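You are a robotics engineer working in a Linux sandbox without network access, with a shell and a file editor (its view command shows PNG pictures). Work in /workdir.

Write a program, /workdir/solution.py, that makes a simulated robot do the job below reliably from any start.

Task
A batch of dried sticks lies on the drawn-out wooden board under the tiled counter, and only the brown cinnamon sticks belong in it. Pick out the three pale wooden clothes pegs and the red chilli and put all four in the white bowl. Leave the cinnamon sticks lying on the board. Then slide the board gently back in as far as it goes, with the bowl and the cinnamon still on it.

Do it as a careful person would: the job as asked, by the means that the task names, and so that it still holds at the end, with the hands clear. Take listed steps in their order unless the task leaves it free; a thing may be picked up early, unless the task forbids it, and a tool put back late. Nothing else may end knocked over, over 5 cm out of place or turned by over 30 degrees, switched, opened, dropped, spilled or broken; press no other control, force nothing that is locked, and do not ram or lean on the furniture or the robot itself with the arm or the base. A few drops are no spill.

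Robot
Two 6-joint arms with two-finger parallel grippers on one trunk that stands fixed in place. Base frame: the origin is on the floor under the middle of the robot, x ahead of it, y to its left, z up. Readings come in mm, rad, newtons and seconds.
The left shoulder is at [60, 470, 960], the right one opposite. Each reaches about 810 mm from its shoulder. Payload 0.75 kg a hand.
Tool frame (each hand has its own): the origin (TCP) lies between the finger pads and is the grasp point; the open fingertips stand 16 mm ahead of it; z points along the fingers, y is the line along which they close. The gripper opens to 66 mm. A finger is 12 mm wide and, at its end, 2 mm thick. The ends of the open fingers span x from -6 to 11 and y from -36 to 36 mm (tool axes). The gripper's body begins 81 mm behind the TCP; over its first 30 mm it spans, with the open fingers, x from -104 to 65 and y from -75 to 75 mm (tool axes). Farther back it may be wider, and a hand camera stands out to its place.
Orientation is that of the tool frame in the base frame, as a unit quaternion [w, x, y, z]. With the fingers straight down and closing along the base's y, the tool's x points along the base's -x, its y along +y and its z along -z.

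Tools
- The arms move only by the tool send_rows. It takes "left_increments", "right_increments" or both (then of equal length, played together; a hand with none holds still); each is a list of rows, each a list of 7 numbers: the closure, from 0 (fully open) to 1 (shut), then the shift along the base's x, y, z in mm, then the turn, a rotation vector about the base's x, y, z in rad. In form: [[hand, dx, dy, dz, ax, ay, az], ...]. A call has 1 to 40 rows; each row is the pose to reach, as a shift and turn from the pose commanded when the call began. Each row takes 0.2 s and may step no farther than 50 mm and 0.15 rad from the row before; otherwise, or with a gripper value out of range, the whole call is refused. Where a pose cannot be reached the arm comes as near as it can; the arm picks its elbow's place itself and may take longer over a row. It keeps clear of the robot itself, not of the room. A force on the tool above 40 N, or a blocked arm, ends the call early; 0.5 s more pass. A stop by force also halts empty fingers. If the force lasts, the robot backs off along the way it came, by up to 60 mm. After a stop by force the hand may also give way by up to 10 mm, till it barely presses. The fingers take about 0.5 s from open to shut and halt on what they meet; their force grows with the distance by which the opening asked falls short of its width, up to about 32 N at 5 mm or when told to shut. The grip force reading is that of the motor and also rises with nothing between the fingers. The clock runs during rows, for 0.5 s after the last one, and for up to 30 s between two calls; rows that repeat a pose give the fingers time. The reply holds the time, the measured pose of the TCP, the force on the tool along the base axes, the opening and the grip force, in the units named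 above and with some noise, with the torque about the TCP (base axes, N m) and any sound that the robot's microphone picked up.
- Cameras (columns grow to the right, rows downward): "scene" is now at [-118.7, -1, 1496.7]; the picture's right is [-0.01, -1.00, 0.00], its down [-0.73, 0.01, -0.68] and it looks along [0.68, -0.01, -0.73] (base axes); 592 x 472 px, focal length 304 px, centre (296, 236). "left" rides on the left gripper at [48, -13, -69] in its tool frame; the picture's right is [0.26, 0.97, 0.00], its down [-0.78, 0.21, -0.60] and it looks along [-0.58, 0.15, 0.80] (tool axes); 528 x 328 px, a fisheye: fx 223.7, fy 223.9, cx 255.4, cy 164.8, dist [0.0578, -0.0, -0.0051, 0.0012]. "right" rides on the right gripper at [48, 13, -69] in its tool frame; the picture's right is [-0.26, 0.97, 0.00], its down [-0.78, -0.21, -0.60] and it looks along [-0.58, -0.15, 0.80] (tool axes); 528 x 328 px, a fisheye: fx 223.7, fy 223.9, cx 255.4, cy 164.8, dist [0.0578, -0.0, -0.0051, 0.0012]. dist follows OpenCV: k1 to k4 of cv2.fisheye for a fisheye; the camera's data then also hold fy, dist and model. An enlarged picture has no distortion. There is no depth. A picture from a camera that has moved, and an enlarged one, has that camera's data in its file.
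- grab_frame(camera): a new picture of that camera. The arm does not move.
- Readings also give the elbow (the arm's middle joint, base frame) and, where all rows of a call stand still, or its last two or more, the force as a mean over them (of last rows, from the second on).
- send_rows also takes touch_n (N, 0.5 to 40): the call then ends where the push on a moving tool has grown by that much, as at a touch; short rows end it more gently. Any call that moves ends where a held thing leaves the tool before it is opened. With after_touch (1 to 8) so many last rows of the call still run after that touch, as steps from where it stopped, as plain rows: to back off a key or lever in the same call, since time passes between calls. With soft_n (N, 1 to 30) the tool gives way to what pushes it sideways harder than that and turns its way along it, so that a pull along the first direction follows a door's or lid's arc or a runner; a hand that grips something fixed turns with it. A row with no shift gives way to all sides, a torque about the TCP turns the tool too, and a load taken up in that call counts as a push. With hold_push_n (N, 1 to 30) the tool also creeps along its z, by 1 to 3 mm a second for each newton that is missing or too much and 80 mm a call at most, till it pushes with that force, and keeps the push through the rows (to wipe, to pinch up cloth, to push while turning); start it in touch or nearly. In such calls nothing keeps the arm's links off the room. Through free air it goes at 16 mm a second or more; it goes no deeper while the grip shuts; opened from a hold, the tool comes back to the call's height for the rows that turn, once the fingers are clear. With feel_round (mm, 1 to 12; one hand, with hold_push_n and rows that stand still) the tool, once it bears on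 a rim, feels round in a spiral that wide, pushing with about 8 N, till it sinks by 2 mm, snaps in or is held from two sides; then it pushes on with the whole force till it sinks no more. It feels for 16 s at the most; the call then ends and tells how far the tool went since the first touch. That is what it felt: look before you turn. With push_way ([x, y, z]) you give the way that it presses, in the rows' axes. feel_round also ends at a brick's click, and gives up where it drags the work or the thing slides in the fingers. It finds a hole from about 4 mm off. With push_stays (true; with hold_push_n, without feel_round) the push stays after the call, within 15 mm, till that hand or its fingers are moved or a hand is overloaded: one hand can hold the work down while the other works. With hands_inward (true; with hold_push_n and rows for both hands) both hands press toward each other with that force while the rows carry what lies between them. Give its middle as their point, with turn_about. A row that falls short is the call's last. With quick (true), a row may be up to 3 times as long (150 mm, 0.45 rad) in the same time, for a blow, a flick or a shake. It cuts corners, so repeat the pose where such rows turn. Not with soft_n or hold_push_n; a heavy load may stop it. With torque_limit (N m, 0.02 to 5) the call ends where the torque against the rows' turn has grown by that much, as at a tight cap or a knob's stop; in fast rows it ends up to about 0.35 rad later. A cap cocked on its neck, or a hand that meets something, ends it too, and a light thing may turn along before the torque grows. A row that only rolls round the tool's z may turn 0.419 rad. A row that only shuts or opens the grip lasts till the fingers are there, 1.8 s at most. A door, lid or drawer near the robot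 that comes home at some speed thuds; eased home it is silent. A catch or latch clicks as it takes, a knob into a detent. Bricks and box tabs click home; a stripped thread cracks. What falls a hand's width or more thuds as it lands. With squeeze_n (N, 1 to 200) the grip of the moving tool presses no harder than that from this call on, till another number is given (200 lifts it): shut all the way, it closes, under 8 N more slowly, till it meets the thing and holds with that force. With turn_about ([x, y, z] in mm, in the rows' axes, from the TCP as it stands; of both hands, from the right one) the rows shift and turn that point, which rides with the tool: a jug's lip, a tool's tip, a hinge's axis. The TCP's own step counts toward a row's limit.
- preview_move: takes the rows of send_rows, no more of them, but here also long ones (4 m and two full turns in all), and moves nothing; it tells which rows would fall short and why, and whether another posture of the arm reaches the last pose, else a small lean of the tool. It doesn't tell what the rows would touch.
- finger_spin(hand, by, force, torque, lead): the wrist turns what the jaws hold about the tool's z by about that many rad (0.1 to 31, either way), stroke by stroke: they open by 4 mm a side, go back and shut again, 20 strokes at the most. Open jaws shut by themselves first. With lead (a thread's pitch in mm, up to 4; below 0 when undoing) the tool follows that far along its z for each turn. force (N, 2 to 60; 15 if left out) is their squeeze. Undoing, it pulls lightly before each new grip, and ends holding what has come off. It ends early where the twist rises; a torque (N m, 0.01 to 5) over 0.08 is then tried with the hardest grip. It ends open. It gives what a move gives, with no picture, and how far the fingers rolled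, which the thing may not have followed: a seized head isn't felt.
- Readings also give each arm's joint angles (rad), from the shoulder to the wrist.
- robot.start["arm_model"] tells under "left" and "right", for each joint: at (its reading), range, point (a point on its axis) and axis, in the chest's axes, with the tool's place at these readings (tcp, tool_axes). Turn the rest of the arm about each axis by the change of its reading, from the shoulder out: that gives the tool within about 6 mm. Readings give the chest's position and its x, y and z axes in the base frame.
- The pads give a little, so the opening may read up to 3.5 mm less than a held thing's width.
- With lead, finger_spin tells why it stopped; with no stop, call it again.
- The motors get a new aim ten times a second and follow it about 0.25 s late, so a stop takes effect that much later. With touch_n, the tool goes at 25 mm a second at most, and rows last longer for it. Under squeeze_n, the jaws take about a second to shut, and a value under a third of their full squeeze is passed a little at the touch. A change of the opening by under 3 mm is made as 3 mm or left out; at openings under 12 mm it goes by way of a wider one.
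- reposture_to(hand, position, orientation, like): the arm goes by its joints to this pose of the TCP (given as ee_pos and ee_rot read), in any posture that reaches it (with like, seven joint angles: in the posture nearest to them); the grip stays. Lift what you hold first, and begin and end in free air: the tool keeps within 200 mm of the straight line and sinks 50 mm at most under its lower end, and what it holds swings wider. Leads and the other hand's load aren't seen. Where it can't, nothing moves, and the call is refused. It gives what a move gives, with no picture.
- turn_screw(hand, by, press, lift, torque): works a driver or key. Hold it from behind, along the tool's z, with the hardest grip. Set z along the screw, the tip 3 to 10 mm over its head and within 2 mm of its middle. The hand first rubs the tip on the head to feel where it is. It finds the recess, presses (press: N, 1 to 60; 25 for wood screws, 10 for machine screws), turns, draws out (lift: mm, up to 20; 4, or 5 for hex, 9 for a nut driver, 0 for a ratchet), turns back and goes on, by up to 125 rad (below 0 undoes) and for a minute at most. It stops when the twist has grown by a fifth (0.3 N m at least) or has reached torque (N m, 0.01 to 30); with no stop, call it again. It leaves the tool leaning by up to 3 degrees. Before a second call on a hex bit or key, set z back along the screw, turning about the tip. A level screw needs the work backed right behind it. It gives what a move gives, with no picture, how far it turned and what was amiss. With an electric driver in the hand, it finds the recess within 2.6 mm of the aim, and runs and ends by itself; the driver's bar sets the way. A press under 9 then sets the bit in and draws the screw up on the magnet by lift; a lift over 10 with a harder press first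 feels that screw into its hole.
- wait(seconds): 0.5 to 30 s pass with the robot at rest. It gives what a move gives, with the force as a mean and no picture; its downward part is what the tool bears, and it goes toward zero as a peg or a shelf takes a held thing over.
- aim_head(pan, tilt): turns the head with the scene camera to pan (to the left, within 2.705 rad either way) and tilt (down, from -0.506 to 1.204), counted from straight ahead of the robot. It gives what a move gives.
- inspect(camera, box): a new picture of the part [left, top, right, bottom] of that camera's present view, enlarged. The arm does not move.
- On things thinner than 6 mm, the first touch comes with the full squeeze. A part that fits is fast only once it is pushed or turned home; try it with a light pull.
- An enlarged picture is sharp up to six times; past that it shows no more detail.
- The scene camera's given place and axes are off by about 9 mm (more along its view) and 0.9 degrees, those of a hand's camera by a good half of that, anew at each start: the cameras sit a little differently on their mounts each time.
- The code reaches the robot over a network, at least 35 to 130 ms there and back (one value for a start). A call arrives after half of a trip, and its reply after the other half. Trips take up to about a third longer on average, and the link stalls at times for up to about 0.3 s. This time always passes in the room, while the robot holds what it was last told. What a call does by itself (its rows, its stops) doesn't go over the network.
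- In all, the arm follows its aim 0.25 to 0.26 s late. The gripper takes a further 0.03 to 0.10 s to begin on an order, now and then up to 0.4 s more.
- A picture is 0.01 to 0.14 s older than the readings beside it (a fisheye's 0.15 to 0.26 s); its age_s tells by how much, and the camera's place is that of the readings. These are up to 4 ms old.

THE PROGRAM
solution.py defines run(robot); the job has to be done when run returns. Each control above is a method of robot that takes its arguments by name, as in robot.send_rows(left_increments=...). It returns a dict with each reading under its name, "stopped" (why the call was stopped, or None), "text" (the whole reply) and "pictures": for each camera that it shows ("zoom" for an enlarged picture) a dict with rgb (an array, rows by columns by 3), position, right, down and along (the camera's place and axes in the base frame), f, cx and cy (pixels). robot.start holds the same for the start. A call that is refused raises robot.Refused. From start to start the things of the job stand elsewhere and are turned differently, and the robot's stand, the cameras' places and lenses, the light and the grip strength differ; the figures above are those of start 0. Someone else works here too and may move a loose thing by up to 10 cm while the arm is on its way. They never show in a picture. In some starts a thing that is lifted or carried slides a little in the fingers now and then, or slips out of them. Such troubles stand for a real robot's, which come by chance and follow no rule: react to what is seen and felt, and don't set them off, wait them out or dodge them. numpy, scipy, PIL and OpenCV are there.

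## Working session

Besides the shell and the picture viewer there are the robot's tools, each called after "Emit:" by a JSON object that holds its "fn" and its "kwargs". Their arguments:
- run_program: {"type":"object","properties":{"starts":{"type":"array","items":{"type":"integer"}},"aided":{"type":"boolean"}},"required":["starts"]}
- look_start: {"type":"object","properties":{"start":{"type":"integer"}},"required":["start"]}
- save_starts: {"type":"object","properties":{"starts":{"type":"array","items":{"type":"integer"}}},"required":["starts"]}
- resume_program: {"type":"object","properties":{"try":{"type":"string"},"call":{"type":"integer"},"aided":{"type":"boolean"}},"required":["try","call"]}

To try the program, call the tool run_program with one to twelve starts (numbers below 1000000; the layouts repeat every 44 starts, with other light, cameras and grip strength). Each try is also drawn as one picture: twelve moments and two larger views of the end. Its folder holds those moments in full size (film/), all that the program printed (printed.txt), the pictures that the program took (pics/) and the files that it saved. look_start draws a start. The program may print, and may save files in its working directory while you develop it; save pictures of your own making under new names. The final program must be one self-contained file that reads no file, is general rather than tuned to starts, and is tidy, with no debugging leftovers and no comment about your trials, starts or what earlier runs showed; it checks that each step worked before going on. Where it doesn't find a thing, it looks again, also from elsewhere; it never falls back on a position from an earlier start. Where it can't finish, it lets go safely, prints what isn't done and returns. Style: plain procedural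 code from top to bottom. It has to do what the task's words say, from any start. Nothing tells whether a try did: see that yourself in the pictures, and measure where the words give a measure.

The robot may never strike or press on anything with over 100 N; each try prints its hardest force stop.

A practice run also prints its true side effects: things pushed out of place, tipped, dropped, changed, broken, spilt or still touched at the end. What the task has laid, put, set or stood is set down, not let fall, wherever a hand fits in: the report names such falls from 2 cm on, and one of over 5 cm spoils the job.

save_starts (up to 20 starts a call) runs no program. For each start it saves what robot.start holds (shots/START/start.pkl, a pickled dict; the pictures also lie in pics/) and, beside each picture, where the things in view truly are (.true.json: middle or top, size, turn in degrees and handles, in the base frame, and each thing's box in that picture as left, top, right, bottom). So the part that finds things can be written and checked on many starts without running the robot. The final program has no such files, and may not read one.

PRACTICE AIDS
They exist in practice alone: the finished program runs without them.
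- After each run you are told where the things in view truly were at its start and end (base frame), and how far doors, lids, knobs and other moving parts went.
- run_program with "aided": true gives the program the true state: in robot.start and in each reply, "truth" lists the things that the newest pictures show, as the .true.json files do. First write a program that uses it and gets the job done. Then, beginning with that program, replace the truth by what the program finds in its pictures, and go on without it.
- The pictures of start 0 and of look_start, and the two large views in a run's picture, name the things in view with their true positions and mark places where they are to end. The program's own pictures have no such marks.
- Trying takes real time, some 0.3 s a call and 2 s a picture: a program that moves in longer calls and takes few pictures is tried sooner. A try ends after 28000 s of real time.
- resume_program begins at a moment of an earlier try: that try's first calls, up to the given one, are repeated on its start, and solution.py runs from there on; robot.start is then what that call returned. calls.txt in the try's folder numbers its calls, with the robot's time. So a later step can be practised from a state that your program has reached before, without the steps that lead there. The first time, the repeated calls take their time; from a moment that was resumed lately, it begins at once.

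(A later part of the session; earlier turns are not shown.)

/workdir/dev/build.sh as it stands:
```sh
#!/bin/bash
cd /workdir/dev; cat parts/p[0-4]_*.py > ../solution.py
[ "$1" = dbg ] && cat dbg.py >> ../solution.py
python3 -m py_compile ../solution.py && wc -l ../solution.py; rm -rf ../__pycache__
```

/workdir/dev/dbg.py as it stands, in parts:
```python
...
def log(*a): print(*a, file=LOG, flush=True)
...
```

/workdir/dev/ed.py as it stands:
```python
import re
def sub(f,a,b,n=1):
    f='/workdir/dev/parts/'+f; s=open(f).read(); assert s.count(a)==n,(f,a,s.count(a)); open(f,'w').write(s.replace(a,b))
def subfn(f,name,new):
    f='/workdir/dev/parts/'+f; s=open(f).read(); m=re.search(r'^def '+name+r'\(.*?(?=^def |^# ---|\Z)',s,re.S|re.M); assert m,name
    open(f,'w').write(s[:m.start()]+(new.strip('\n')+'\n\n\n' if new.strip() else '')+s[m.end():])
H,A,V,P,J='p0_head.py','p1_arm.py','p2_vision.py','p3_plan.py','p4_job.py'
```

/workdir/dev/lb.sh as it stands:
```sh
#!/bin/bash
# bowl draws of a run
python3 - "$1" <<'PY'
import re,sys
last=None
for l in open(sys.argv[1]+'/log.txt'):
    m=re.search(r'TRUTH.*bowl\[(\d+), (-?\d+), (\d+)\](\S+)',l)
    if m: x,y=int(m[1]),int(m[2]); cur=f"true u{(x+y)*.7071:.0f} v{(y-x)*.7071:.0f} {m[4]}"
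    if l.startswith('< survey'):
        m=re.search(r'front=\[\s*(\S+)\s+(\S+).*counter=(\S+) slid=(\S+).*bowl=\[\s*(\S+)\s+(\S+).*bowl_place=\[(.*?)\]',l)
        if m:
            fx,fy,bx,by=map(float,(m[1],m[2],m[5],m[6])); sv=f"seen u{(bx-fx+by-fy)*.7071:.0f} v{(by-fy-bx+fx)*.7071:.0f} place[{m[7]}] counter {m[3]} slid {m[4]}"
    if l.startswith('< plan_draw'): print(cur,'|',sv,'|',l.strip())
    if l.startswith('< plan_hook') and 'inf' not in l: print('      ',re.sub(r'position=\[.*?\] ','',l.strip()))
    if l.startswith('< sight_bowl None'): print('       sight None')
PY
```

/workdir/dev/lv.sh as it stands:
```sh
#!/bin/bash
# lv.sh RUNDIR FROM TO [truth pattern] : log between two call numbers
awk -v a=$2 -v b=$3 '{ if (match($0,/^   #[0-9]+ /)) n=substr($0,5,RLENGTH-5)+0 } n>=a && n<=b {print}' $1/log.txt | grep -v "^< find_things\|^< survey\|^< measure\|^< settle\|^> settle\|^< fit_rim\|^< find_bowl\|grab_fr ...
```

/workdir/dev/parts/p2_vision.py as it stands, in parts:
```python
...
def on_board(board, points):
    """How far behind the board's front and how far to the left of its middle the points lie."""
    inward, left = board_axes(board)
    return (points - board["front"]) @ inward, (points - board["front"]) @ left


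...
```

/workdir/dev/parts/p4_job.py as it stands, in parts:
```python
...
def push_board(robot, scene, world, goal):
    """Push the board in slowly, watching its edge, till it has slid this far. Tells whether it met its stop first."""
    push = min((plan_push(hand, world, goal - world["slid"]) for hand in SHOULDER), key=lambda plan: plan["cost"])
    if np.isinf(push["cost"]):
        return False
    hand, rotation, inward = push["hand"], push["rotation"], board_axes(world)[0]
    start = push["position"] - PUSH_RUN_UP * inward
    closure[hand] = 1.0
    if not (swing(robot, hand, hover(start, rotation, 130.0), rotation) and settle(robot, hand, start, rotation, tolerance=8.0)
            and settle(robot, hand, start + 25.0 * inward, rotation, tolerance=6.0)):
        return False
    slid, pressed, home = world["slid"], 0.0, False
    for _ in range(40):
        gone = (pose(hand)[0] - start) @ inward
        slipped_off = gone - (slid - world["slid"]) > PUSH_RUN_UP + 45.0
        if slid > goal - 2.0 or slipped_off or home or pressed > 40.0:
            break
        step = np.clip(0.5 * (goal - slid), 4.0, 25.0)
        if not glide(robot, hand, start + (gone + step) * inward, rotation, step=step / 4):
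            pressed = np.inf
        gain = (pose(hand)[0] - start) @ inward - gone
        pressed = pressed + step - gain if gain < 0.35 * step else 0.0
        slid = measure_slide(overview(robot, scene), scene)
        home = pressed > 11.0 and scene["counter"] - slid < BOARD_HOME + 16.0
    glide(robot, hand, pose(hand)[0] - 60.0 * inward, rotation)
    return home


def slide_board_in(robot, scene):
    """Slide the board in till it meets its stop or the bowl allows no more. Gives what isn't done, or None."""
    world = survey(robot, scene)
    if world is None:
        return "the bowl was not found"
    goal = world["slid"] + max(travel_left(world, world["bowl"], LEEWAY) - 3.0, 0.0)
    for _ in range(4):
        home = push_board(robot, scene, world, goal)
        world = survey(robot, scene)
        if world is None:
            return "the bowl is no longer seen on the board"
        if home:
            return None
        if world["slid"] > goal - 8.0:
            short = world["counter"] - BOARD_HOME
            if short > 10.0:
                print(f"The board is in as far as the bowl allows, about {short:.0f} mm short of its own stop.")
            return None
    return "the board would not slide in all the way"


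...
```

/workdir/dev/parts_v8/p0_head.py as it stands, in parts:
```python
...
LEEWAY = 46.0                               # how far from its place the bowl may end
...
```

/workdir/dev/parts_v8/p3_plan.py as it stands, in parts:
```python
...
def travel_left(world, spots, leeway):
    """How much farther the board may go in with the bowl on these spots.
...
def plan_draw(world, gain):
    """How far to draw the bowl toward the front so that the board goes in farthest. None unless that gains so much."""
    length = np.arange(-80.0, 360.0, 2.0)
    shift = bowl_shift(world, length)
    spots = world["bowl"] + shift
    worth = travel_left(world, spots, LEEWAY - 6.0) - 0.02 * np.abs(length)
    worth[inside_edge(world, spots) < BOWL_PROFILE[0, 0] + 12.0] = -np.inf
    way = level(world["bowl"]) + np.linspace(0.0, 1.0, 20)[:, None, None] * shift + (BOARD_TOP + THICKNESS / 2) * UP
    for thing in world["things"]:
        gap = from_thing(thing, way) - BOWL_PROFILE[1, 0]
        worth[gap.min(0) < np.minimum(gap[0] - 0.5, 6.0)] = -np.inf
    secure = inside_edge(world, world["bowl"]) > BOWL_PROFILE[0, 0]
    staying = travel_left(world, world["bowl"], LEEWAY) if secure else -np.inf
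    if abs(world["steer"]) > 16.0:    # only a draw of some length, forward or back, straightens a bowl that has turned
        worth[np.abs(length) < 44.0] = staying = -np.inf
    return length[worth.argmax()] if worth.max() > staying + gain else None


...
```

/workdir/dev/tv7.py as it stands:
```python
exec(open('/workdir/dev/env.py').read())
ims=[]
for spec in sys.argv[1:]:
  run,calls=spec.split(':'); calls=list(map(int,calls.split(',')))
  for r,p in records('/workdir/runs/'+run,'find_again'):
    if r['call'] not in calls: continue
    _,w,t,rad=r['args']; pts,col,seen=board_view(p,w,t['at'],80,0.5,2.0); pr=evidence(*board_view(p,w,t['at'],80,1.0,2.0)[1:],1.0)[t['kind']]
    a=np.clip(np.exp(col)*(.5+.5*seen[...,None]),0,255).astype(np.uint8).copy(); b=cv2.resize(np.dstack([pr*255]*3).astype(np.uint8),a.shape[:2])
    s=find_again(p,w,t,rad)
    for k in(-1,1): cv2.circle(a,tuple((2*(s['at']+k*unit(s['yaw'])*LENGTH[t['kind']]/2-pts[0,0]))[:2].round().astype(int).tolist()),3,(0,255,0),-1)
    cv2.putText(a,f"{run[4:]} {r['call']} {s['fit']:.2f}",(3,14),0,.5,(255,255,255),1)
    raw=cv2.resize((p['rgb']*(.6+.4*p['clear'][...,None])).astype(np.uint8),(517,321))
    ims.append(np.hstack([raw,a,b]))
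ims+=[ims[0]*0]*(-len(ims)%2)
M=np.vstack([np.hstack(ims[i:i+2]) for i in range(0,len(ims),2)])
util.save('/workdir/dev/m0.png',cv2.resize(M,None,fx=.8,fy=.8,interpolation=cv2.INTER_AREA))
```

```bash
cd /workdir; cat > dev/t_contact.py <<'EOF'
import re,sys,glob,numpy as np
rows=[]
for d in sorted(glob.glob('runs/0[3-9][0-9]_*')):
    if int(d[5:8])<int(sys.argv[1]): continue
    try: L=open(d+'/log.txt').read().split('\n')
    except: continue
    b0=None;sv=None;pre=None;goal=None;first=None;cur=None;meas=[]
    for l in L:
        m=re.search(r'TRUTH.*bowl\[(\d+), (-?\d+), (\d+)\](\S+)',l); b=re.search(r'board\[(\d+), (-?\d+), \d+\](\S+)',l)
        if m and b:
            s=200-float(b[3]); u=(int(m[1])+int(m[2]))*.70711; v=(int(m[2])-int(m[1]))*.70711
            b0=(int(b[1])+int(b[2]))*.70711-s; cur=(u-s,v,s,float(m[4]))
            if first is None: first=cur
        if l.startswith('< survey') and 'front' in l and pre is None:
            m=re.search(r'front=\[\s*(\S+)\s+(\S+).*heading=(\S+) counter=(\S+) slid=(\S+).*bowl=\[\s*(\S+)\s+(\S+)',l)
            fx,fy,h,c,sl,bx,by=map(float,m.groups()); sv=(c-((bx-fx)*np.cos(h)+(by-fy)*np.sin(h))-74+sl,sl,c+sl)
        if l.startswith('> push_board') and pre is None: pre=cur; goal=float(re.findall(r'[\d.]+',l)[-1])
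        if l.startswith('< measure_slide') and pre is not None: meas.append(float(l.split()[-1])-cur[2])
    if pre is None: continue
    tc=b0+0.7-pre[0]
    rows.append((sv[0]-tc,cur[2]-goal))
    print(f"{d[5:]:14s} contact pred {sv[0]:5.0f} true {tc:5.0f} err {sv[0]-tc:5.1f} | goal {goal:4.0f} end {cur[2]:4.0f} over {cur[2]-goal:5.1f} measerr {np.mean(meas[-4:]):4.1f} | shoved {pre[0]-cur[0]:4.1f} onboard {np.hypot(first[0]-cur[0],first[1]-cur[1]):4.0f} room {np.hypot(cur[0]+cur[2]-first[0],first[1]-cur[1]):4.0f} turn {cur[3]-first[3]:4.0f} counter {sv[2]:.0f}")
r=np.array(rows); print(r.mean(0),r.std(0),r.min(0),r.max(0))
EOF
python3 dev/t_contact.py 36
```

```text
036_start155   contact pred   334 true   326 err   7.8 | goal  327 end  320 over  -7.0 measerr  2.0 | shoved -0.9 onboard   40 room  281 turn    2 counter 465
036_start157   contact pred   315 true   312 err   3.2 | goal  308 end  310 over   2.5 measerr -0.9 | shoved -0.7 onboard   34 room  277 turn   -5 counter 460
036_start158   contact pred   313 true   311 err   2.1 | goal  307 end  310 over   3.3 measerr -1.1 | shoved -0.2 onboard   38 room  272 turn   -5 counter 460
036_start162   contact pred   269 true   264 err   5.2 | goal  262 end  263 over   0.3 measerr  0.1 | shoved  0.3 onboard   35 room  229 turn  -14 counter 462
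036_start163   contact pred   230 true   229 err   1.0 | goal  223 end  225 over   2.9 measerr -1.9 | shoved  0.5 onboard   40 room  186 turn    2 counter 458
036_start165   contact pred   286 true   281 err   5.1 | goal  279 end  279 over   0.1 measerr  0.6 | shoved  0.2 onboard   36 room  246 turn  -16 counter 462
036_start199   contact pred   338 true   327 err  11.5 | goal  331 end  320 over -11.1 measerr  4.8 | shoved -0.6 onboard   41 room  280 turn    1 counter 469
036_start202   contact pred   320 true   308 err  11.5 | goal  313 end  309 over  -3.5 measerr  3.8 | shoved -0.5 onboard   35 room  274 turn   -3 counter 467
036_start221   contact pred   307 true   300 err   6.5 | goal  300 end  298 over  -1.8 measerr  1.1 | shoved  0.4 onboard   34 room  264 turn   -3 counter 464
036_start232   contact pred   338 true   328 err  10.2 | goal  310 end  307 over  -3.0 measerr  1.5 | shoved -0.2 onboard  264 room   42 turn  -10 counter 466
036_start265   contact pred   312 true   301 err  10.9 | goal  305 end  302 over  -2.8 measerr  3.6 | shoved  0.4 onboard   35 room  267 turn   -2 counter 468
036_start309   contact pred   310 true   303 err   6.8 | goal  303 end  302 over  -1.6 measerr  1.1 | shoved  0.6 onboard   38 room  264 turn    6 counter 464
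037_start440   contact pred   338 true   333 err   5.2 | goal  284 end  284 over  -0.6 measerr -0.8 | shoved  0.4 onboard  242 room   42 turn    2 counter 461
037_start441   contact pred   307 true   309 err  -1.9 | goal  300 end  308 over   8.4 measerr -4.8 | shoved  0.0 onboard   43 room  266 turn    2 counter 454
037_start442   contact pred   349 true   332 err  16.8 | goal  281 end  276 over  -5.3 measerr  5.2 | shoved -0.1 onboard  232 room   45 turn    7 counter 473
037_start443   contact pred   283 true   279 err   4.4 | goal  276 end  279 over   2.5 measerr -2.8 | shoved -0.2 onboard   35 room  244 turn   -1 counter 458
037_start444   contact pred   334 true   328 err   6.1 | goal  226 end  229 over   2.5 measerr -0.8 | shoved -0.4 onboard  183 room   46 turn    7 counter 464
037_start445   contact pred   240 true   230 err  10.6 | goal  233 end  231 over  -2.6 measerr  1.4 | shoved -0.0 onboard   42 room  190 turn    9 counter 467
037_start446   contact pred   225 true   219 err   6.4 | goal  218 end  219 over   0.8 measerr -0.6 | shoved -0.1 onboard   36 room  183 turn  -13 counter 462
037_start447   contact pred   341 true   327 err  14.7 | goal  222 end  220 over  -1.8 measerr  0.5 | shoved  0.6 onboard  177 room   44 turn   -3 counter 468
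037_start448   contact pred   322 true   308 err  14.0 | goal  315 end  312 over  -2.1 measerr  2.9 | shoved  4.9 onboard   46 room  267 turn    8 counter 470
037_start449   contact pred   334 true   326 err   7.7 | goal  305 end  304 over  -0.4 measerr -0.2 | shoved  0.1 onboard  263 room   43 turn   18 counter 464
037_start450   contact pred   339 true   326 err  12.4 | goal  211 end  211 over   0.1 measerr  1.2 | shoved -0.2 onboard  168 room   45 turn    0 counter 469
037_start451   contact pred   297 true   288 err   9.6 | goal  290 end  291 over   0.6 measerr  0.2 | shoved  2.1 onboard   41 room  250 turn   -6 counter 465
038_start452   contact pred   345 true   332 err  13.4 | goal  315 end  311 over  -3.8 measerr  2.0 | shoved  0.1 onboard  269 room   43 turn    7 counter 468
038_start453   contact pred   306 true   305 err   1.7 | goal  299 end  301 over   1.2 measerr -2.6 | shoved  0.1 onboard   42 room  259 turn    2 counter 459
038_start454   contact pred   327 true   323 err   4.9 | goal  193 end  196 over   3.1 measerr -1.1 | shoved -0.8 onboard  151 room   46 turn   11 counter 462
038_start455   contact pred   243 true   231 err  11.6 | goal  236 end  232 over  -4.1 measerr  1.8 | shoved  0.5 onboard   35 room  197 turn    1 counter 469
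038_start456   contact pred   307 true   304 err   2.5 | goal  300 end  301 over   1.4 measerr -1.9 | shoved  0.6 onboard   41 room  263 turn    1 counter 457
038_start457   contact pred   236 true   225 err  10.6 | goal  229 end  236 over   7.1 measerr -0.1 | shoved 10.7 onboard   51 room  185 turn    1 counter 465
038_start458   contact pred   211 true   206 err   5.3 | goal  204 end  205 over   0.9 measerr  0.2 | shoved -0.4 onboard   34 room  171 turn    2 counter 463
038_start459   contact pred   331 true   325 err   5.9 | goal  240 end  241 over   0.6 measerr -1.2 | shoved  0.3 onboard  198 room   43 turn    4 counter 463
038_start460   contact pred   328 true   322 err   6.0 | goal  321 end  320 over  -1.2 measerr -2.0 | shoved  0.2 onboard   41 room  279 turn    0 counter 460
038_start461   contact pred   321 true   323 err  -1.2 | goal  260 end  262 over   2.1 measerr -3.0 | shoved -0.1 onboard  221 room   42 turn    2 counter 456
038_start462   contact pred   335 true   334 err   0.9 | goal  264 end  265 over   1.4 measerr -0.9 | shoved -1.2 onboard  223 room   43 turn    0 counter 460
038_start463   contact pred   334 true   321 err  12.9 | goal  327 end  320 over  -7.3 measerr  3.0 | shoved -0.2 onboard   39 room  285 turn    0 counter 468
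[ 7.28447563 -0.49611111] [4.59920559 3.74892376] [ -1.94595905 -11.07      ] [16.77681871  8.38      ]
```

```bash
cd /workdir; awk '/> push_board/{f=1} f' runs/038_start457/log.txt | grep -v inspect | sed -E 's/TRUTH.*(bowl\[[^ ]* [^ ]* [^ ]*).*(board\[[^ ]* [^ ]* [^ ]*).*/T \1 \2/' | cut -c1-150 | tail -32
```

```text
      T bowl[662, 100, 830]44.0 board[832, 248, 786]52.9
< measure_slide 147.00
   #185 t305 l n6 d[16.1 19.2 -0.4] a[-0.1 -0.   0.2] -> [497.4  87.7 797. ] F[ 11.6 -24.3  -7.1] op0.0 g3.6  
      T bowl[679, 118, 830]44.0 board[850, 266, 786]27.8
< measure_slide 172.00
   #187 t307 l n6 d[16.6 18.8 -0.7] a[ 0.1 -0.  -0. ] -> [514.1 105.8 796.9] F[  9.5 -23.2  -6.7] op0.0 g3.0  
      T bowl[697, 135, 830]44.0 board[867, 283, 786]3.3
< measure_slide 196.00
   #189 t309 l n6 d[11.2 12.2 -0.6] a[ 0.2 -0.   0.1] -> [523.9 117.9 797.2] F[-8.2 -4.9 -5.7] op0.0 g3.6  
      T bowl[707, 146, 830]44.0 board[878, 294, 786]-11.8
< measure_slide 211.00
   #191 t311 l n6 d[ 7.   5.9 -0.9] a[ 0.2 -0.  -0.4] -> [530.1 124.5 797.5] F[-6.6 -8.  -3.9] op0.0 g3.7  
      T bowl[714, 152, 830]44.0 board[884, 300, 786]-20.6
< measure_slide 220.00
   #193 t313 l n6 d[ 3.9  2.5 -1.2] a[-0.2 -0.   0. ] -> [533.1 127.7 797.7] F[-17.2   1.8  -2. ] op0.0 g3.3  
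      T bowl[716, 155, 830]44.0 board[887, 303, 786]-24.7
< measure_slide 224.00
   #195 t315 l n6 d[ 3.6  2.1 -1.4] a[-0.2 -0.   0. ] -> [534.7 129.3 798.1] F[-32.   15.3   1.8] op0.0 g3.5  
      T bowl[717, 156, 830]44.0 board[889, 305, 786]-27.6
< measure_slide 227.00
   #197 t317 l n6 d[ 3.6  2.1 -1.8] a[ 0.3 -0.5 -0.3] -> [542.1 133.4 800.2] F[-27.2  12.2   1.7] op0.0 g3.4  
      T bowl[717, 156, 830]44.0 board[895, 311, 786]-35.9
< measure_slide 236.00
   #199 t319 l n6 d[-41.9 -42.9   0. ] a[ 0.1  0.1 -0.5] -> [516.1 104.3 798.9] F[ 7.6 -6.9 -3.1] op0.0 g3.9  
< push_board False
   #200 t322 l n11 d[-21.8  17.4 139.4] a[0. 0. 0.] -> [494.4 122.2 923.1] F[ -0.3   1.8 -10.1] op0.0 g3.4  
   #201 t325 l n13 d[-244.4  317.8  186.9] a[-1.7 25.5 -1.3] -> [ 258.3  435.6 1140.2] F[11.1 -2.9  8.4] op0.0 g3.0  
      T bowl[717, 156, 830]44.0 board[895, 311, 786]-36.2
< measure_slide 237.00
< find_bowl [[726.1 161.1 861. ], 0.55]
< find_things []
< survey {front=[628.5  38.  800. ] heading=0.80 counter=228.27 slid=237.00 in_bowl=[chilli, peg, peg, peg] offset=[-6.6 -8.8  0. ] bowl=[719.5 152.4 
```

```bash
cd /workdir; W=170 dev/lv.sh runs/038_start454 131 151 | grep -v TRUTH | cut -c1-190; python3 dev/tv7.py 2>&1 | tail -3; ls runs/038_start454/pics | awk -F_ '$1>=131 && $1<=152' | grep png
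```

```text
> draw_bowl []
< plan_draw 40.00
< plan_hook {hand=left position=[485.1 42.6 858.5] rotation=(-59, 14, 0) shift=[-36.9 -38.1 -0. ] cost=0.53}
< plan_hook {hand=right position=[486.8 32.8 849.3] rotation=(136, 0, -21) shift=[-36.9 -38.1 -0. ] cost=6.01}
> hook_bowl [{hand=left position=[485.1 42.6 858.5] rotation=(-59, 14, 0) shift=[-36.9 -38.1 -0. ] cost=0.53}]
 #132 t212 l n19 d[ 223. -379.3 -191.6] a[ -6. -10.2 -58.4] -> [473.7 61.5 942.5] F[-16.3 14.5 -3. ] op48.0 g0.0 
< sight_bowl [537.9 85.4 856.8]
 #134 t214 l n4 d[ 4.9 -13. -33.1] a[-0.6 -0.9 -0.8] -> [481.1 47.6 912.3] F[ 3.3 -3.2 5.8] op48.0 g0.1 
< sight_bowl [537.6 84.5 855.7]
 #136 t215 l n3 d[ -0.3 -4.1 -23.1] a[0.5 0.3 0.2] -> [481.2 43. 889. ] F[ 5. -4. 5.3] op48.0 g0.0 
> lower [left, [483.1 39.6 853.2], (-59, 14, 0)]
 #137 t217 l n4 d[ 1.9 -3.4 -12. ] a[0.1 0.3 0.3] -> [481.8 40.1 874.3] F[-18.3 17.6 -0.1] op48.0 g0.1 
 #138 t218 l n3 d[ 1.3 -0.5 -8.4] a[-0.2 -0.1 0.4] -> [483.1 38.9 869.9] F[ 0.7 -0.8 5.6] op48.0 g0.1 
 #139 t219 l n3 d[-0. 0.7 -6.7] a[-0.1 0.1 -0.1] -> [483.5 38.3 864.5] F[ 3.1 -3.1 4.9] op48.0 g0.0 
 #140 t220 l n2 d[-0.4 1.3 -4.5] a[ 0.1 0.1 -0.1] -> [482.2 39.5 858.6] F[ 3.2 -4.5 5.5] op48.0 g0.1 
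 #141 t221 l n2 d[ 0.9 0.1 -4. ] a[-0.1 -0.1 -0.3] -> [482.7 39.1 855.1] F[ 0.3 -0.4 4.3] op48.0 g0.1 
 #142 t222 l n2 d[ 0.4 0.5 -4. ] a[0.2 0. 0.3] -> [482.7 39.6 851.7] F[ 3. -2.5 5.4] op48.0 g0.1 
< lower -1.52
 #143 t223 l n1 d[ 0. 0. 12.] a[0. 0. 0.] -> [480. 42.5 850.6] F[-12.8 12.4 -2.7] op48.0 g0.1 
 #144 t224 l n4 d[ -9.2 -15.6 2.6] a[-0.6 -0.7 0.1] -> [474.9 32.2 857.3] F[-12.2 14.8 -1. ] op48.2 g0.7 
 #145 t226 l n5 d[-16.4 -18. -4.1] a[-0.3 -0.1 -0.5] -> [462.1 12.3 860.6] F[-0.9 6. 4.2] op48.2 g0.6 
 #146 t227 l n4 d[-15.9 -10.8 -7.4] a[ 0.5 0.9 -0.1] -> [446.9 -0.6 855.7] F[ 4.2 -2.1 6.5] op48.2 g0.3 
 #147 t228 l n3 d[8.3 8.6 6. ] a[0.7 0.4 0. ] -> [450.4 6.9 859.2] F[-16.1 18.5 0. ] op48.2 g0.4 
< hook_bowl True
 #148 t230 l n7 d[-10.4 12.3 80.4] a[0. 0. 0.] -> [440.1 18.9 910.6] F[ 1.7 -2.2 -8.2] op48.0 g0.0 
 #149 t232 l n3 d[-3.8 4.5 29.1] a[0. 0. 0.] -> [436.9 22. 940.3] F[ 0.3 0.2 -7.8] op48.0 g0.1 
 #150 t235 l n15 d[-186.9 418. 169.7] a[ 6.2 9.5 59.3] -> [ 252.9 434.2 1139.2] F[ 8.9 -3.2 6.9] op48.0 g0.1 
< draw_bowl True
    ims+=[ims[0]*0]*(-len(ims)%2)
          ~~~^^^
IndexError: list index out of range
139_right.png
142_right.png
```

```bash
cd /workdir/dev; python3 - <<'EOF'
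from ed import *
sub(J,'''    goal = world["slid"] + max(travel_left(world, world["bowl"], LEEWAY) - 3.0, 0.0)
''','''    # A bowl that the counter would soon shove out of its place is kept farther from it.
    drawn = world["bowl_place"][0] - on_board(world, world["bowl"])[0]
    reserve = 3.0 + max(drawn - 35.0, 0.0) * (drawn < LEEWAY)
    goal = world["slid"] + max(travel_left(world, world["bowl"], LEEWAY) - reserve, 0.0)
''')
sub(J,"if slid > goal - 2.0 or","if slid > goal - 2.5 or")
sub(P,"BOWL_PROFILE[0, 0] + 12.0] = -np.inf","BOWL_PROFILE[0, 0] + 10.0] = -np.inf")
EOF
./build.sh dbg
```

```text
1415 ../solution.py
```

Emit:
{"fn": "run_program", "kwargs": {"starts": [464,465,466,467,468,469,470,471,472,473,474,475], "aided": true}}

```text
start 464: the program ran to its end; ended at 292 s after 194 calls; force stops 0; side effects: none; picture: runs/039_start464/film.png
truly, at the start (base frame, mm): dried chilli middle [427.0, 55.0, 806.0], turned -61.0 degrees; soup bowl middle [510.0, -70.0, 830.0], turned -58.0 degrees; dolly peg middle [599.0, 81.0, 805.0], turned -160.0 degrees; dolly peg middle [536.0, 168.0, 805.0], turned -45.0 degrees; dolly peg middle [647.0, -118.0, 805.0], turned 77.0 degrees; pull-out board middle [728.0, 144.0, 786.0], slid to 200.0 (shut 0.0, open 200.0)
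truly, at the end (base frame, mm): dried chilli middle [712.0, 139.0, 810.0], turned -38.0 degrees; soup bowl middle [712.0, 141.0, 830.0], turned -56.0 degrees; dolly peg middle [718.0, 127.0, 842.0], turned 131.0 degrees; dolly peg middle [712.0, 139.0, 833.0], turned -54.0 degrees; dolly peg middle [710.0, 142.0, 822.0], turned 47.0 degrees; pull-out board middle [954.0, 370.0, 786.0], slid to -120.0 (shut 0.0, open 200.0)
truly, parts that move: pull-out board slides from 0 (shut) to 200 (open) mm: 200 at the start, -120 to 200 on the way, -120 at the end
calls 194 clock 292.1 real 825

start 465: the program ran to its end; ended at 306 s after 197 calls; force stops 0; side effects: none; picture: runs/039_start465/film.png
truly, at the start (base frame, mm): dried chilli middle [428.0, 80.0, 806.0], turned -159.0 degrees; soup bowl middle [566.0, -14.0, 830.0], turned -45.0 degrees; dolly peg middle [558.0, 163.0, 805.0], turned 135.0 degrees; dolly peg middle [496.0, 107.0, 805.0], turned -61.0 degrees; dolly peg middle [643.0, -148.0, 805.0], turned -45.0 degrees; pull-out board middle [763.0, 179.0, 786.0], slid to 200.0 (shut 0.0, open 200.0); cinnamon stick middle [679.0, -113.0, 804.0], turned -45.0 degrees
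truly, at the end (base frame, mm): dried chilli middle [757.0, 182.0, 810.0], turned -133.0 degrees; soup bowl middle [756.0, 182.0, 830.0], turned -42.0 degrees; dolly peg middle [756.0, 181.0, 822.0], turned 142.0 degrees; dolly peg middle [759.0, 182.0, 833.0], turned -38.0 degrees; dolly peg middle [752.0, 174.0, 841.0], turned 47.0 degrees; pull-out board middle [983.0, 399.0, 786.0], slid to -110.2 (shut 0.0, open 200.0)
truly, parts that move: pull-out board slides from 0 (shut) to 200 (open) mm: 200 at the start, -110.2 to 200 on the way, -110.2 at the end
calls 197 clock 306.1 real 838

start 466: the program ran to its end; ended at 479 s after 311 calls; force stops 0; side effects: none; picture: runs/039_start466/film.png
truly, at the start (base frame, mm): dried chilli middle [507.0, 45.0, 806.0], turned -38.0 degrees; soup bowl middle [610.0, -52.0, 830.0], turned -41.0 degrees; dolly peg middle [439.0, 111.0, 805.0], turned 9.0 degrees; dolly peg middle [554.0, 170.0, 805.0], turned 154.0 degrees; dolly peg middle [701.0, -163.0, 805.0], turned -45.0 degrees; pull-out board middle [763.0, 179.0, 786.0], slid to 200.0 (shut 0.0, open 200.0)
truly, at the end (base frame, mm): dried chilli middle [799.0, 136.0, 810.0], turned 40.0 degrees; soup bowl middle [799.0, 139.0, 830.0], turned -44.0 degrees; dolly peg middle [803.0, 134.0, 822.0], turned 39.0 degrees; dolly peg middle [796.0, 148.0, 823.0], turned 41.0 degrees; dolly peg middle [784.0, 151.0, 825.0], turned 47.0 degrees; pull-out board middle [984.0, 400.0, 786.0], slid to -111.7 (shut 0.0, open 200.0)
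truly, parts that move: pull-out board slides from 0 (shut) to 200 (open) mm: 200 at the start, -111.7 to 200 on the way, -111.7 at the end
#132 lay_on_board None
#188 put_in_bowl False
#201 lay_on_board None
calls 311 clock 478.5 real 1308

start 467: the program ran to its end; ended at 349 s after 220 calls; force stops 0; side effects: none; picture: runs/039_start467/film.png
truly, at the start (base frame, mm): dried chilli middle [433.0, 68.0, 806.0], turned -12.0 degrees; soup bowl middle [579.0, 4.0, 830.0], turned 48.0 degrees; dolly peg middle [485.0, 126.0, 805.0], turned 99.0 degrees; dolly peg middle [528.0, 160.0, 805.0], turned -45.0 degrees; dolly peg middle [606.0, -148.0, 805.0], turned 87.0 degrees; pull-out board middle [728.0, 144.0, 786.0], slid to 200.0 (shut 0.0, open 200.0); cinnamon stick middle [704.0, -88.0, 804.0], turned -45.0 degrees
truly, at the end (base frame, mm): dried chilli middle [730.0, 137.0, 810.0], turned -50.0 degrees; soup bowl middle [732.0, 140.0, 830.0], turned 39.0 degrees; dolly peg middle [728.0, 150.0, 833.0], turned 163.0 degrees; dolly peg middle [733.0, 120.0, 827.0], turned 24.0 degrees; dolly peg middle [726.0, 145.0, 822.0], turned 52.0 degrees; pull-out board middle [897.0, 313.0, 786.0], slid to -38.8 (shut 0.0, open 200.0)
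truly, parts that move: pull-out board slides from 0 (shut) to 200 (open) mm: 200 at the start, -38.8 to 200 on the way, -38.8 at the end
The board is in as far as the bowl allows, about 80 mm short of its own stop.
calls 220 clock 348.5 real 963

start 468: the program ran to its end; ended at 342 s after 229 calls; force stops 0; side effects: none; picture: runs/039_start468/film.png
truly, at the start (base frame, mm): dried chilli middle [426.0, 121.0, 806.0], turned -38.0 degrees; soup bowl middle [585.0, 60.0, 830.0], turned 43.0 degrees; dolly peg middle [407.0, 188.0, 805.0], turned 54.0 degrees; dolly peg middle [521.0, 224.0, 805.0], turned -45.0 degrees; dolly peg middle [615.0, -136.0, 805.0], turned -19.0 degrees; pull-out board middle [693.0, 179.0, 786.0], slid to 200.0 (shut 0.0, open 200.0); cinnamon stick middle [698.0, -23.0, 804.0], turned -45.0 degrees
truly, at the end (base frame, mm): dried chilli middle [619.0, 100.0, 810.0], turned -36.0 degrees; soup bowl middle [615.0, 93.0, 830.0], turned 40.0 degrees; dolly peg middle [619.0, 84.0, 820.0], turned 152.0 degrees; dolly peg middle [618.0, 100.0, 823.0], turned -28.0 degrees; dolly peg middle [606.0, 120.0, 829.0], turned -10.0 degrees; pull-out board middle [849.0, 336.0, 786.0], slid to -21.8 (shut 0.0, open 200.0)
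truly, parts that move: pull-out board slides from 0 (shut) to 200 (open) mm: 200 at the start, -21.8 to 200 on the way, -21.8 at the end
The board is in as far as the bowl allows, about 101 mm short of its own stop.
calls 229 clock 342.1 real 905

start 469: the program ran to its end; ended at 316 s after 204 calls; force stops 0; side effects: none; picture: runs/039_start469/film.png
truly, at the start (base frame, mm): dried chilli middle [503.0, 102.0, 806.0], turned -100.0 degrees; soup bowl middle [607.0, -13.0, 830.0], turned -136.0 degrees; dolly peg middle [470.0, 44.0, 805.0], turned 145.0 degrees; dolly peg middle [470.0, 161.0, 805.0], turned 66.0 degrees; dolly peg middle [646.0, -172.0, 805.0], turned -20.0 degrees; pull-out board middle [728.0, 144.0, 786.0], slid to 200.0 (shut 0.0, open 200.0); cinnamon stick middle [695.0, -158.0, 804.0], turned -45.0 degrees
truly, at the end (base frame, mm): dried chilli middle [746.0, 121.0, 810.0], turned -142.0 degrees; soup bowl middle [744.0, 122.0, 830.0], turned -137.0 degrees; dolly peg middle [739.0, 128.0, 842.0], turned 142.0 degrees; dolly peg middle [743.0, 123.0, 833.0], turned 133.0 degrees; dolly peg middle [748.0, 118.0, 823.0], turned 44.0 degrees; pull-out board middle [890.0, 306.0, 786.0], slid to -28.9 (shut 0.0, open 200.0)
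truly, parts that move: pull-out board slides from 0 (shut) to 200 (open) mm: 200 at the start, -28.9 to 200 on the way, -28.9 at the end
The board is in as far as the bowl allows, about 90 mm short of its own stop.
calls 204 clock 316.2 real 851

start 470: the program ran to its end; ended at 282 s after 178 calls; force stops 0; side effects: none; picture: runs/039_start470/film.png
truly, at the start (base frame, mm): dried chilli middle [466.0, 88.0, 806.0], turned -138.0 degrees; soup bowl middle [596.0, 22.0, 830.0], turned 43.0 degrees; dolly peg middle [525.0, 223.0, 805.0], turned 164.0 degrees; dolly peg middle [598.0, 231.0, 805.0], turned -45.0 degrees; dolly peg middle [684.0, -148.0, 805.0], turned 136.0 degrees; pull-out board middle [763.0, 179.0, 786.0], slid to 200.0 (shut 0.0, open 200.0)
truly, at the end (base frame, mm): dried chilli middle [742.0, 183.0, 810.0], turned 142.0 degrees; soup bowl middle [744.0, 186.0, 830.0], turned 51.0 degrees; dolly peg middle [743.0, 183.0, 822.0], turned 144.0 degrees; dolly peg middle [742.0, 185.0, 833.0], turned -36.0 degrees; dolly peg middle [740.0, 177.0, 843.0], turned -136.0 degrees; pull-out board middle [948.0, 364.0, 786.0], slid to -60.9 (shut 0.0, open 200.0)
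truly, parts that move: pull-out board slides from 0 (shut) to 200 (open) mm: 200 at the start, -60.9 to 200 on the way, -60.9 at the end
The board is in as far as the bowl allows, about 55 mm short of its own stop.
calls 178 clock 282.0 real 735

start 471: the program ran to its end; ended at 307 s after 202 calls; force stops 0; side effects: none; picture: runs/039_start471/film.png
truly, at the start (base frame, mm): dried chilli middle [493.0, 98.0, 806.0], turned 166.0 degrees; soup bowl middle [628.0, 48.0, 830.0], turned -45.0 degrees; dolly peg middle [535.0, 148.0, 805.0], turned -60.0 degrees; dolly peg middle [564.0, 197.0, 805.0], turned -45.0 degrees; dolly peg middle [666.0, -133.0, 805.0], turned -56.0 degrees; pull-out board middle [763.0, 179.0, 786.0], slid to 200.0 (shut 0.0, open 200.0)
truly, at the end (base frame, mm): dried chilli middle [758.0, 179.0, 810.0], turned 143.0 degrees; soup bowl middle [757.0, 181.0, 830.0], turned -41.0 degrees; dolly peg middle [754.0, 177.0, 822.0], turned -39.0 degrees; dolly peg middle [756.0, 194.0, 821.0], turned -33.0 degrees; dolly peg middle [755.0, 174.0, 832.0], turned 37.0 degrees; pull-out board middle [921.0, 337.0, 786.0], slid to -22.4 (shut 0.0, open 200.0)
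truly, parts that move: pull-out board slides from 0 (shut) to 200 (open) mm: 200 at the start, -22.4 to 200 on the way, -22.4 at the end
The board is in as far as the bowl allows, about 94 mm short of its own stop.
calls 202 clock 307.4 real 847

start 472: the program ran to its end; ended at 322 s after 212 calls; force stops 0; side effects: none; picture: runs/039_start472/film.png
truly, at the start (base frame, mm): dried chilli middle [449.0, -23.0, 806.0], turned 9.0 degrees; soup bowl middle [612.0, 24.0, 830.0], turned 123.0 degrees; dolly peg middle [442.0, 81.0, 805.0], turned 123.0 degrees; dolly peg middle [535.0, 167.0, 805.0], turned -45.0 degrees; dolly peg middle [615.0, -164.0, 805.0], turned -125.0 degrees; pull-out board middle [728.0, 144.0, 786.0], slid to 200.0 (shut 0.0, open 200.0)
truly, at the end (base frame, mm): dried chilli middle [637.0, 59.0, 810.0], turned -49.0 degrees; soup bowl middle [635.0, 60.0, 830.0], turned 116.0 degrees; dolly peg middle [633.0, 48.0, 822.0], turned 135.0 degrees; dolly peg middle [639.0, 62.0, 822.0], turned -47.0 degrees; dolly peg middle [628.0, 59.0, 833.0], turned -148.0 degrees; pull-out board middle [869.0, 285.0, 786.0], slid to 0.7 (shut 0.0, open 200.0)
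truly, parts that move: pull-out board slides from 0 (shut) to 200 (open) mm: 200 at the start, 0.7 to 200 on the way, 0.7 at the end
The board is in as far as the bowl allows, about 121 mm short of its own stop.
calls 212 clock 322.4 real 840

start 473: the program ran to its end; ended at 314 s after 208 calls; force stops 0; side effects: none; picture: runs/039_start473/film.png
truly, at the start (base frame, mm): dried chilli middle [412.0, 118.0, 806.0], turned -45.0 degrees; soup bowl middle [535.0, 59.0, 830.0], turned -45.0 degrees; dolly peg middle [436.0, 172.0, 805.0], turned -45.0 degrees; dolly peg middle [533.0, 199.0, 805.0], turned 44.0 degrees; dolly peg middle [638.0, -102.0, 805.0], turned 130.0 degrees; pull-out board middle [763.0, 179.0, 786.0], slid to 200.0 (shut 0.0, open 200.0); cinnamon stick middle [648.0, -40.0, 804.0], turned -45.0 degrees; cinnamon stick middle [684.0, -5.0, 804.0], turned -45.0 degrees
truly, at the end (base frame, mm): dried chilli middle [714.0, 222.0, 810.0], turned -48.0 degrees; soup bowl middle [712.0, 225.0, 830.0], turned -51.0 degrees; dolly peg middle [717.0, 228.0, 822.0], turned -53.0 degrees; dolly peg middle [707.0, 221.0, 823.0], turned 127.0 degrees; dolly peg middle [714.0, 232.0, 833.0], turned 40.0 degrees; pull-out board middle [962.0, 378.0, 786.0], slid to -80.8 (shut 0.0, open 200.0)
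truly, parts that move: pull-out board slides from 0 (shut) to 200 (open) mm: 200 at the start, -80.8 to 200 on the way, -80.8 at the end
#109 rake None
The board is in as far as the bowl allows, about 37 mm short of its own stop.
calls 208 clock 313.9 real 832

start 474: the program ran to its end; ended at 313 s after 208 calls; force stops 0; side effects: none; picture: runs/039_start474/film.png
truly, at the start (base frame, mm): dried chilli middle [431.0, 97.0, 806.0], turned 88.0 degrees; soup bowl middle [559.0, 47.0, 830.0], turned -143.0 degrees; dolly peg middle [452.0, 156.0, 805.0], turned -45.0 degrees; dolly peg middle [505.0, 195.0, 805.0], turned -120.0 degrees; dolly peg middle [591.0, -72.0, 805.0], turned 44.0 degrees; pull-out board middle [763.0, 180.0, 786.0], slid to 200.0 (shut 0.0, open 200.0)
truly, at the end (base frame, mm): dried chilli middle [730.0, 216.0, 810.0], turned 126.0 degrees; soup bowl middle [728.0, 216.0, 830.0], turned -149.0 degrees; dolly peg middle [736.0, 223.0, 823.0], turned -50.0 degrees; dolly peg middle [722.0, 213.0, 822.0], turned -55.0 degrees; dolly peg middle [705.0, 229.0, 831.0], turned 74.0 degrees; pull-out board middle [957.0, 373.0, 786.0], slid to -73.4 (shut 0.0, open 200.0)
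truly, parts that move: pull-out board slides from 0 (shut) to 200 (open) mm: 200 at the start, -73.4 to 200 on the way, -73.4 at the end
The board is in as far as the bowl allows, about 48 mm short of its own stop.
calls 208 clock 313.0 real 797

start 475: the program ran to its end; ended at 338 s after 216 calls; force stops 0; side effects: none; picture: runs/039_start475/film.png
truly, at the start (base frame, mm): dried chilli middle [470.0, 26.0, 806.0], turned 74.0 degrees; soup bowl middle [648.0, 69.0, 830.0], turned -45.0 degrees; dolly peg middle [470.0, 123.0, 805.0], turned 156.0 degrees; dolly peg middle [585.0, 217.0, 805.0], turned -45.0 degrees; dolly peg middle [638.0, -177.0, 805.0], turned -4.0 degrees; pull-out board middle [728.0, 144.0, 786.0], slid to 200.0 (shut 0.0, open 200.0)
truly, at the end (base frame, mm): dried chilli middle [673.0, 103.0, 810.0], turned 161.0 degrees; soup bowl middle [673.0, 102.0, 830.0], turned -49.0 degrees; dolly peg middle [670.0, 83.0, 826.0], turned 162.0 degrees; dolly peg middle [662.0, 96.0, 821.0], turned -24.0 degrees; dolly peg middle [669.0, 103.0, 830.0], turned 48.0 degrees; pull-out board middle [914.0, 330.0, 786.0], slid to -62.6 (shut 0.0, open 200.0)
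truly, parts that move: pull-out board slides from 0 (shut) to 200 (open) mm: 200 at the start, -62.6 to 200 on the way, -62.6 at the end
The board is in as far as the bowl allows, about 59 mm short of its own stop.
calls 216 clock 337.5 real 883
```

```bash
cd /workdir; ls runs | tail -3; python3 dev/t_contact.py 39; dev/lb.sh runs/039_start472
```

```text
039_start473
039_start474
039_start475
039_start464   contact pred   344 true   333 err  10.6 | goal  335 end  320 over -15.3 measerr  1.0 | shoved  0.3 onboard   29 room  292 turn    2 counter 466
039_start465   contact pred   316 true   314 err   1.4 | goal  307 end  310 over   2.9 measerr -3.0 | shoved  0.2 onboard   37 room  273 turn    3 counter 458
039_start466   contact pred   321 true   316 err   5.1 | goal  306 end  312 over   6.1 measerr  0.8 | shoved  0.3 onboard   43 room  269 turn   -3 counter 463
039_start467   contact pred   246 true   240 err   6.7 | goal  239 end  239 over  -0.5 measerr  0.0 | shoved  0.1 onboard   36 room  205 turn   -9 counter 463
039_start468   contact pred   347 true   337 err  10.4 | goal  221 end  222 over   1.1 measerr  0.4 | shoved  1.0 onboard  177 room   45 turn   -3 counter 467
039_start469   contact pred   240 true   234 err   6.3 | goal  231 end  229 over  -2.3 measerr  0.0 | shoved  0.4 onboard   37 room  192 turn   -1 counter 463
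039_start470   contact pred   272 true   271 err   1.4 | goal  260 end  261 over   1.2 measerr  0.1 | shoved  0.3 onboard   42 room  221 turn    8 counter 460
039_start471   contact pred   230 true   226 err   3.3 | goal  220 end  222 over   2.1 measerr -0.5 | shoved  0.6 onboard   37 room  185 turn    4 counter 460
039_start472   contact pred   333 true   325 err   7.6 | goal  201 end  199 over  -1.4 measerr -0.3 | shoved -0.1 onboard  158 room   43 turn   -7 counter 464
039_start473   contact pred   292 true   286 err   6.8 | goal  282 end  281 over  -1.3 measerr -0.2 | shoved  0.1 onboard   39 room  243 turn   -6 counter 463
039_start474   contact pred   284 true   273 err  10.5 | goal  276 end  273 over  -2.9 measerr  2.7 | shoved  0.5 onboard   34 room  239 turn   -6 counter 468
039_start475   contact pred   341 true   333 err   8.2 | goal  264 end  263 over  -0.9 measerr -0.7 | shoved -0.4 onboard  222 room   41 turn   -4 counter 465
[ 6.53220212 -0.935     ] [3.12659346 4.95415062] [  1.38497463 -15.29      ] [10.56142542  6.1       ]
true u452 v-397 120.0 | seen u217 v19 place[215.8  -2.7] counter 463.71 slid 0.00 | < plan_draw 172.00
       < plan_hook {hand=left rotation=(-59, 35, 0) shift=[-66.4 -68.   -0. ] cost=1.19}
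       < plan_hook {hand=right rotation=(-44, 7, 21) shift=[-66.4 -68.   -0. ] cost=6.86}
true u376 v-387 131.0 | seen u141 v28 place[215.8  -2.7] counter 463.71 slid 0.00 | < plan_draw 96.00
       < plan_hook {hand=left rotation=(-59, 42, 0) shift=[-76.9 -78.7  -0. ] cost=1.77}
       < plan_hook {hand=right rotation=(151, 7, -14) shift=[-76.9 -78.7  -0. ] cost=1.31}
true u292 v-407 116.0 | seen u57 v9 place[215.8  -2.7] counter 463.71 slid 0.00 | < plan_draw None
```

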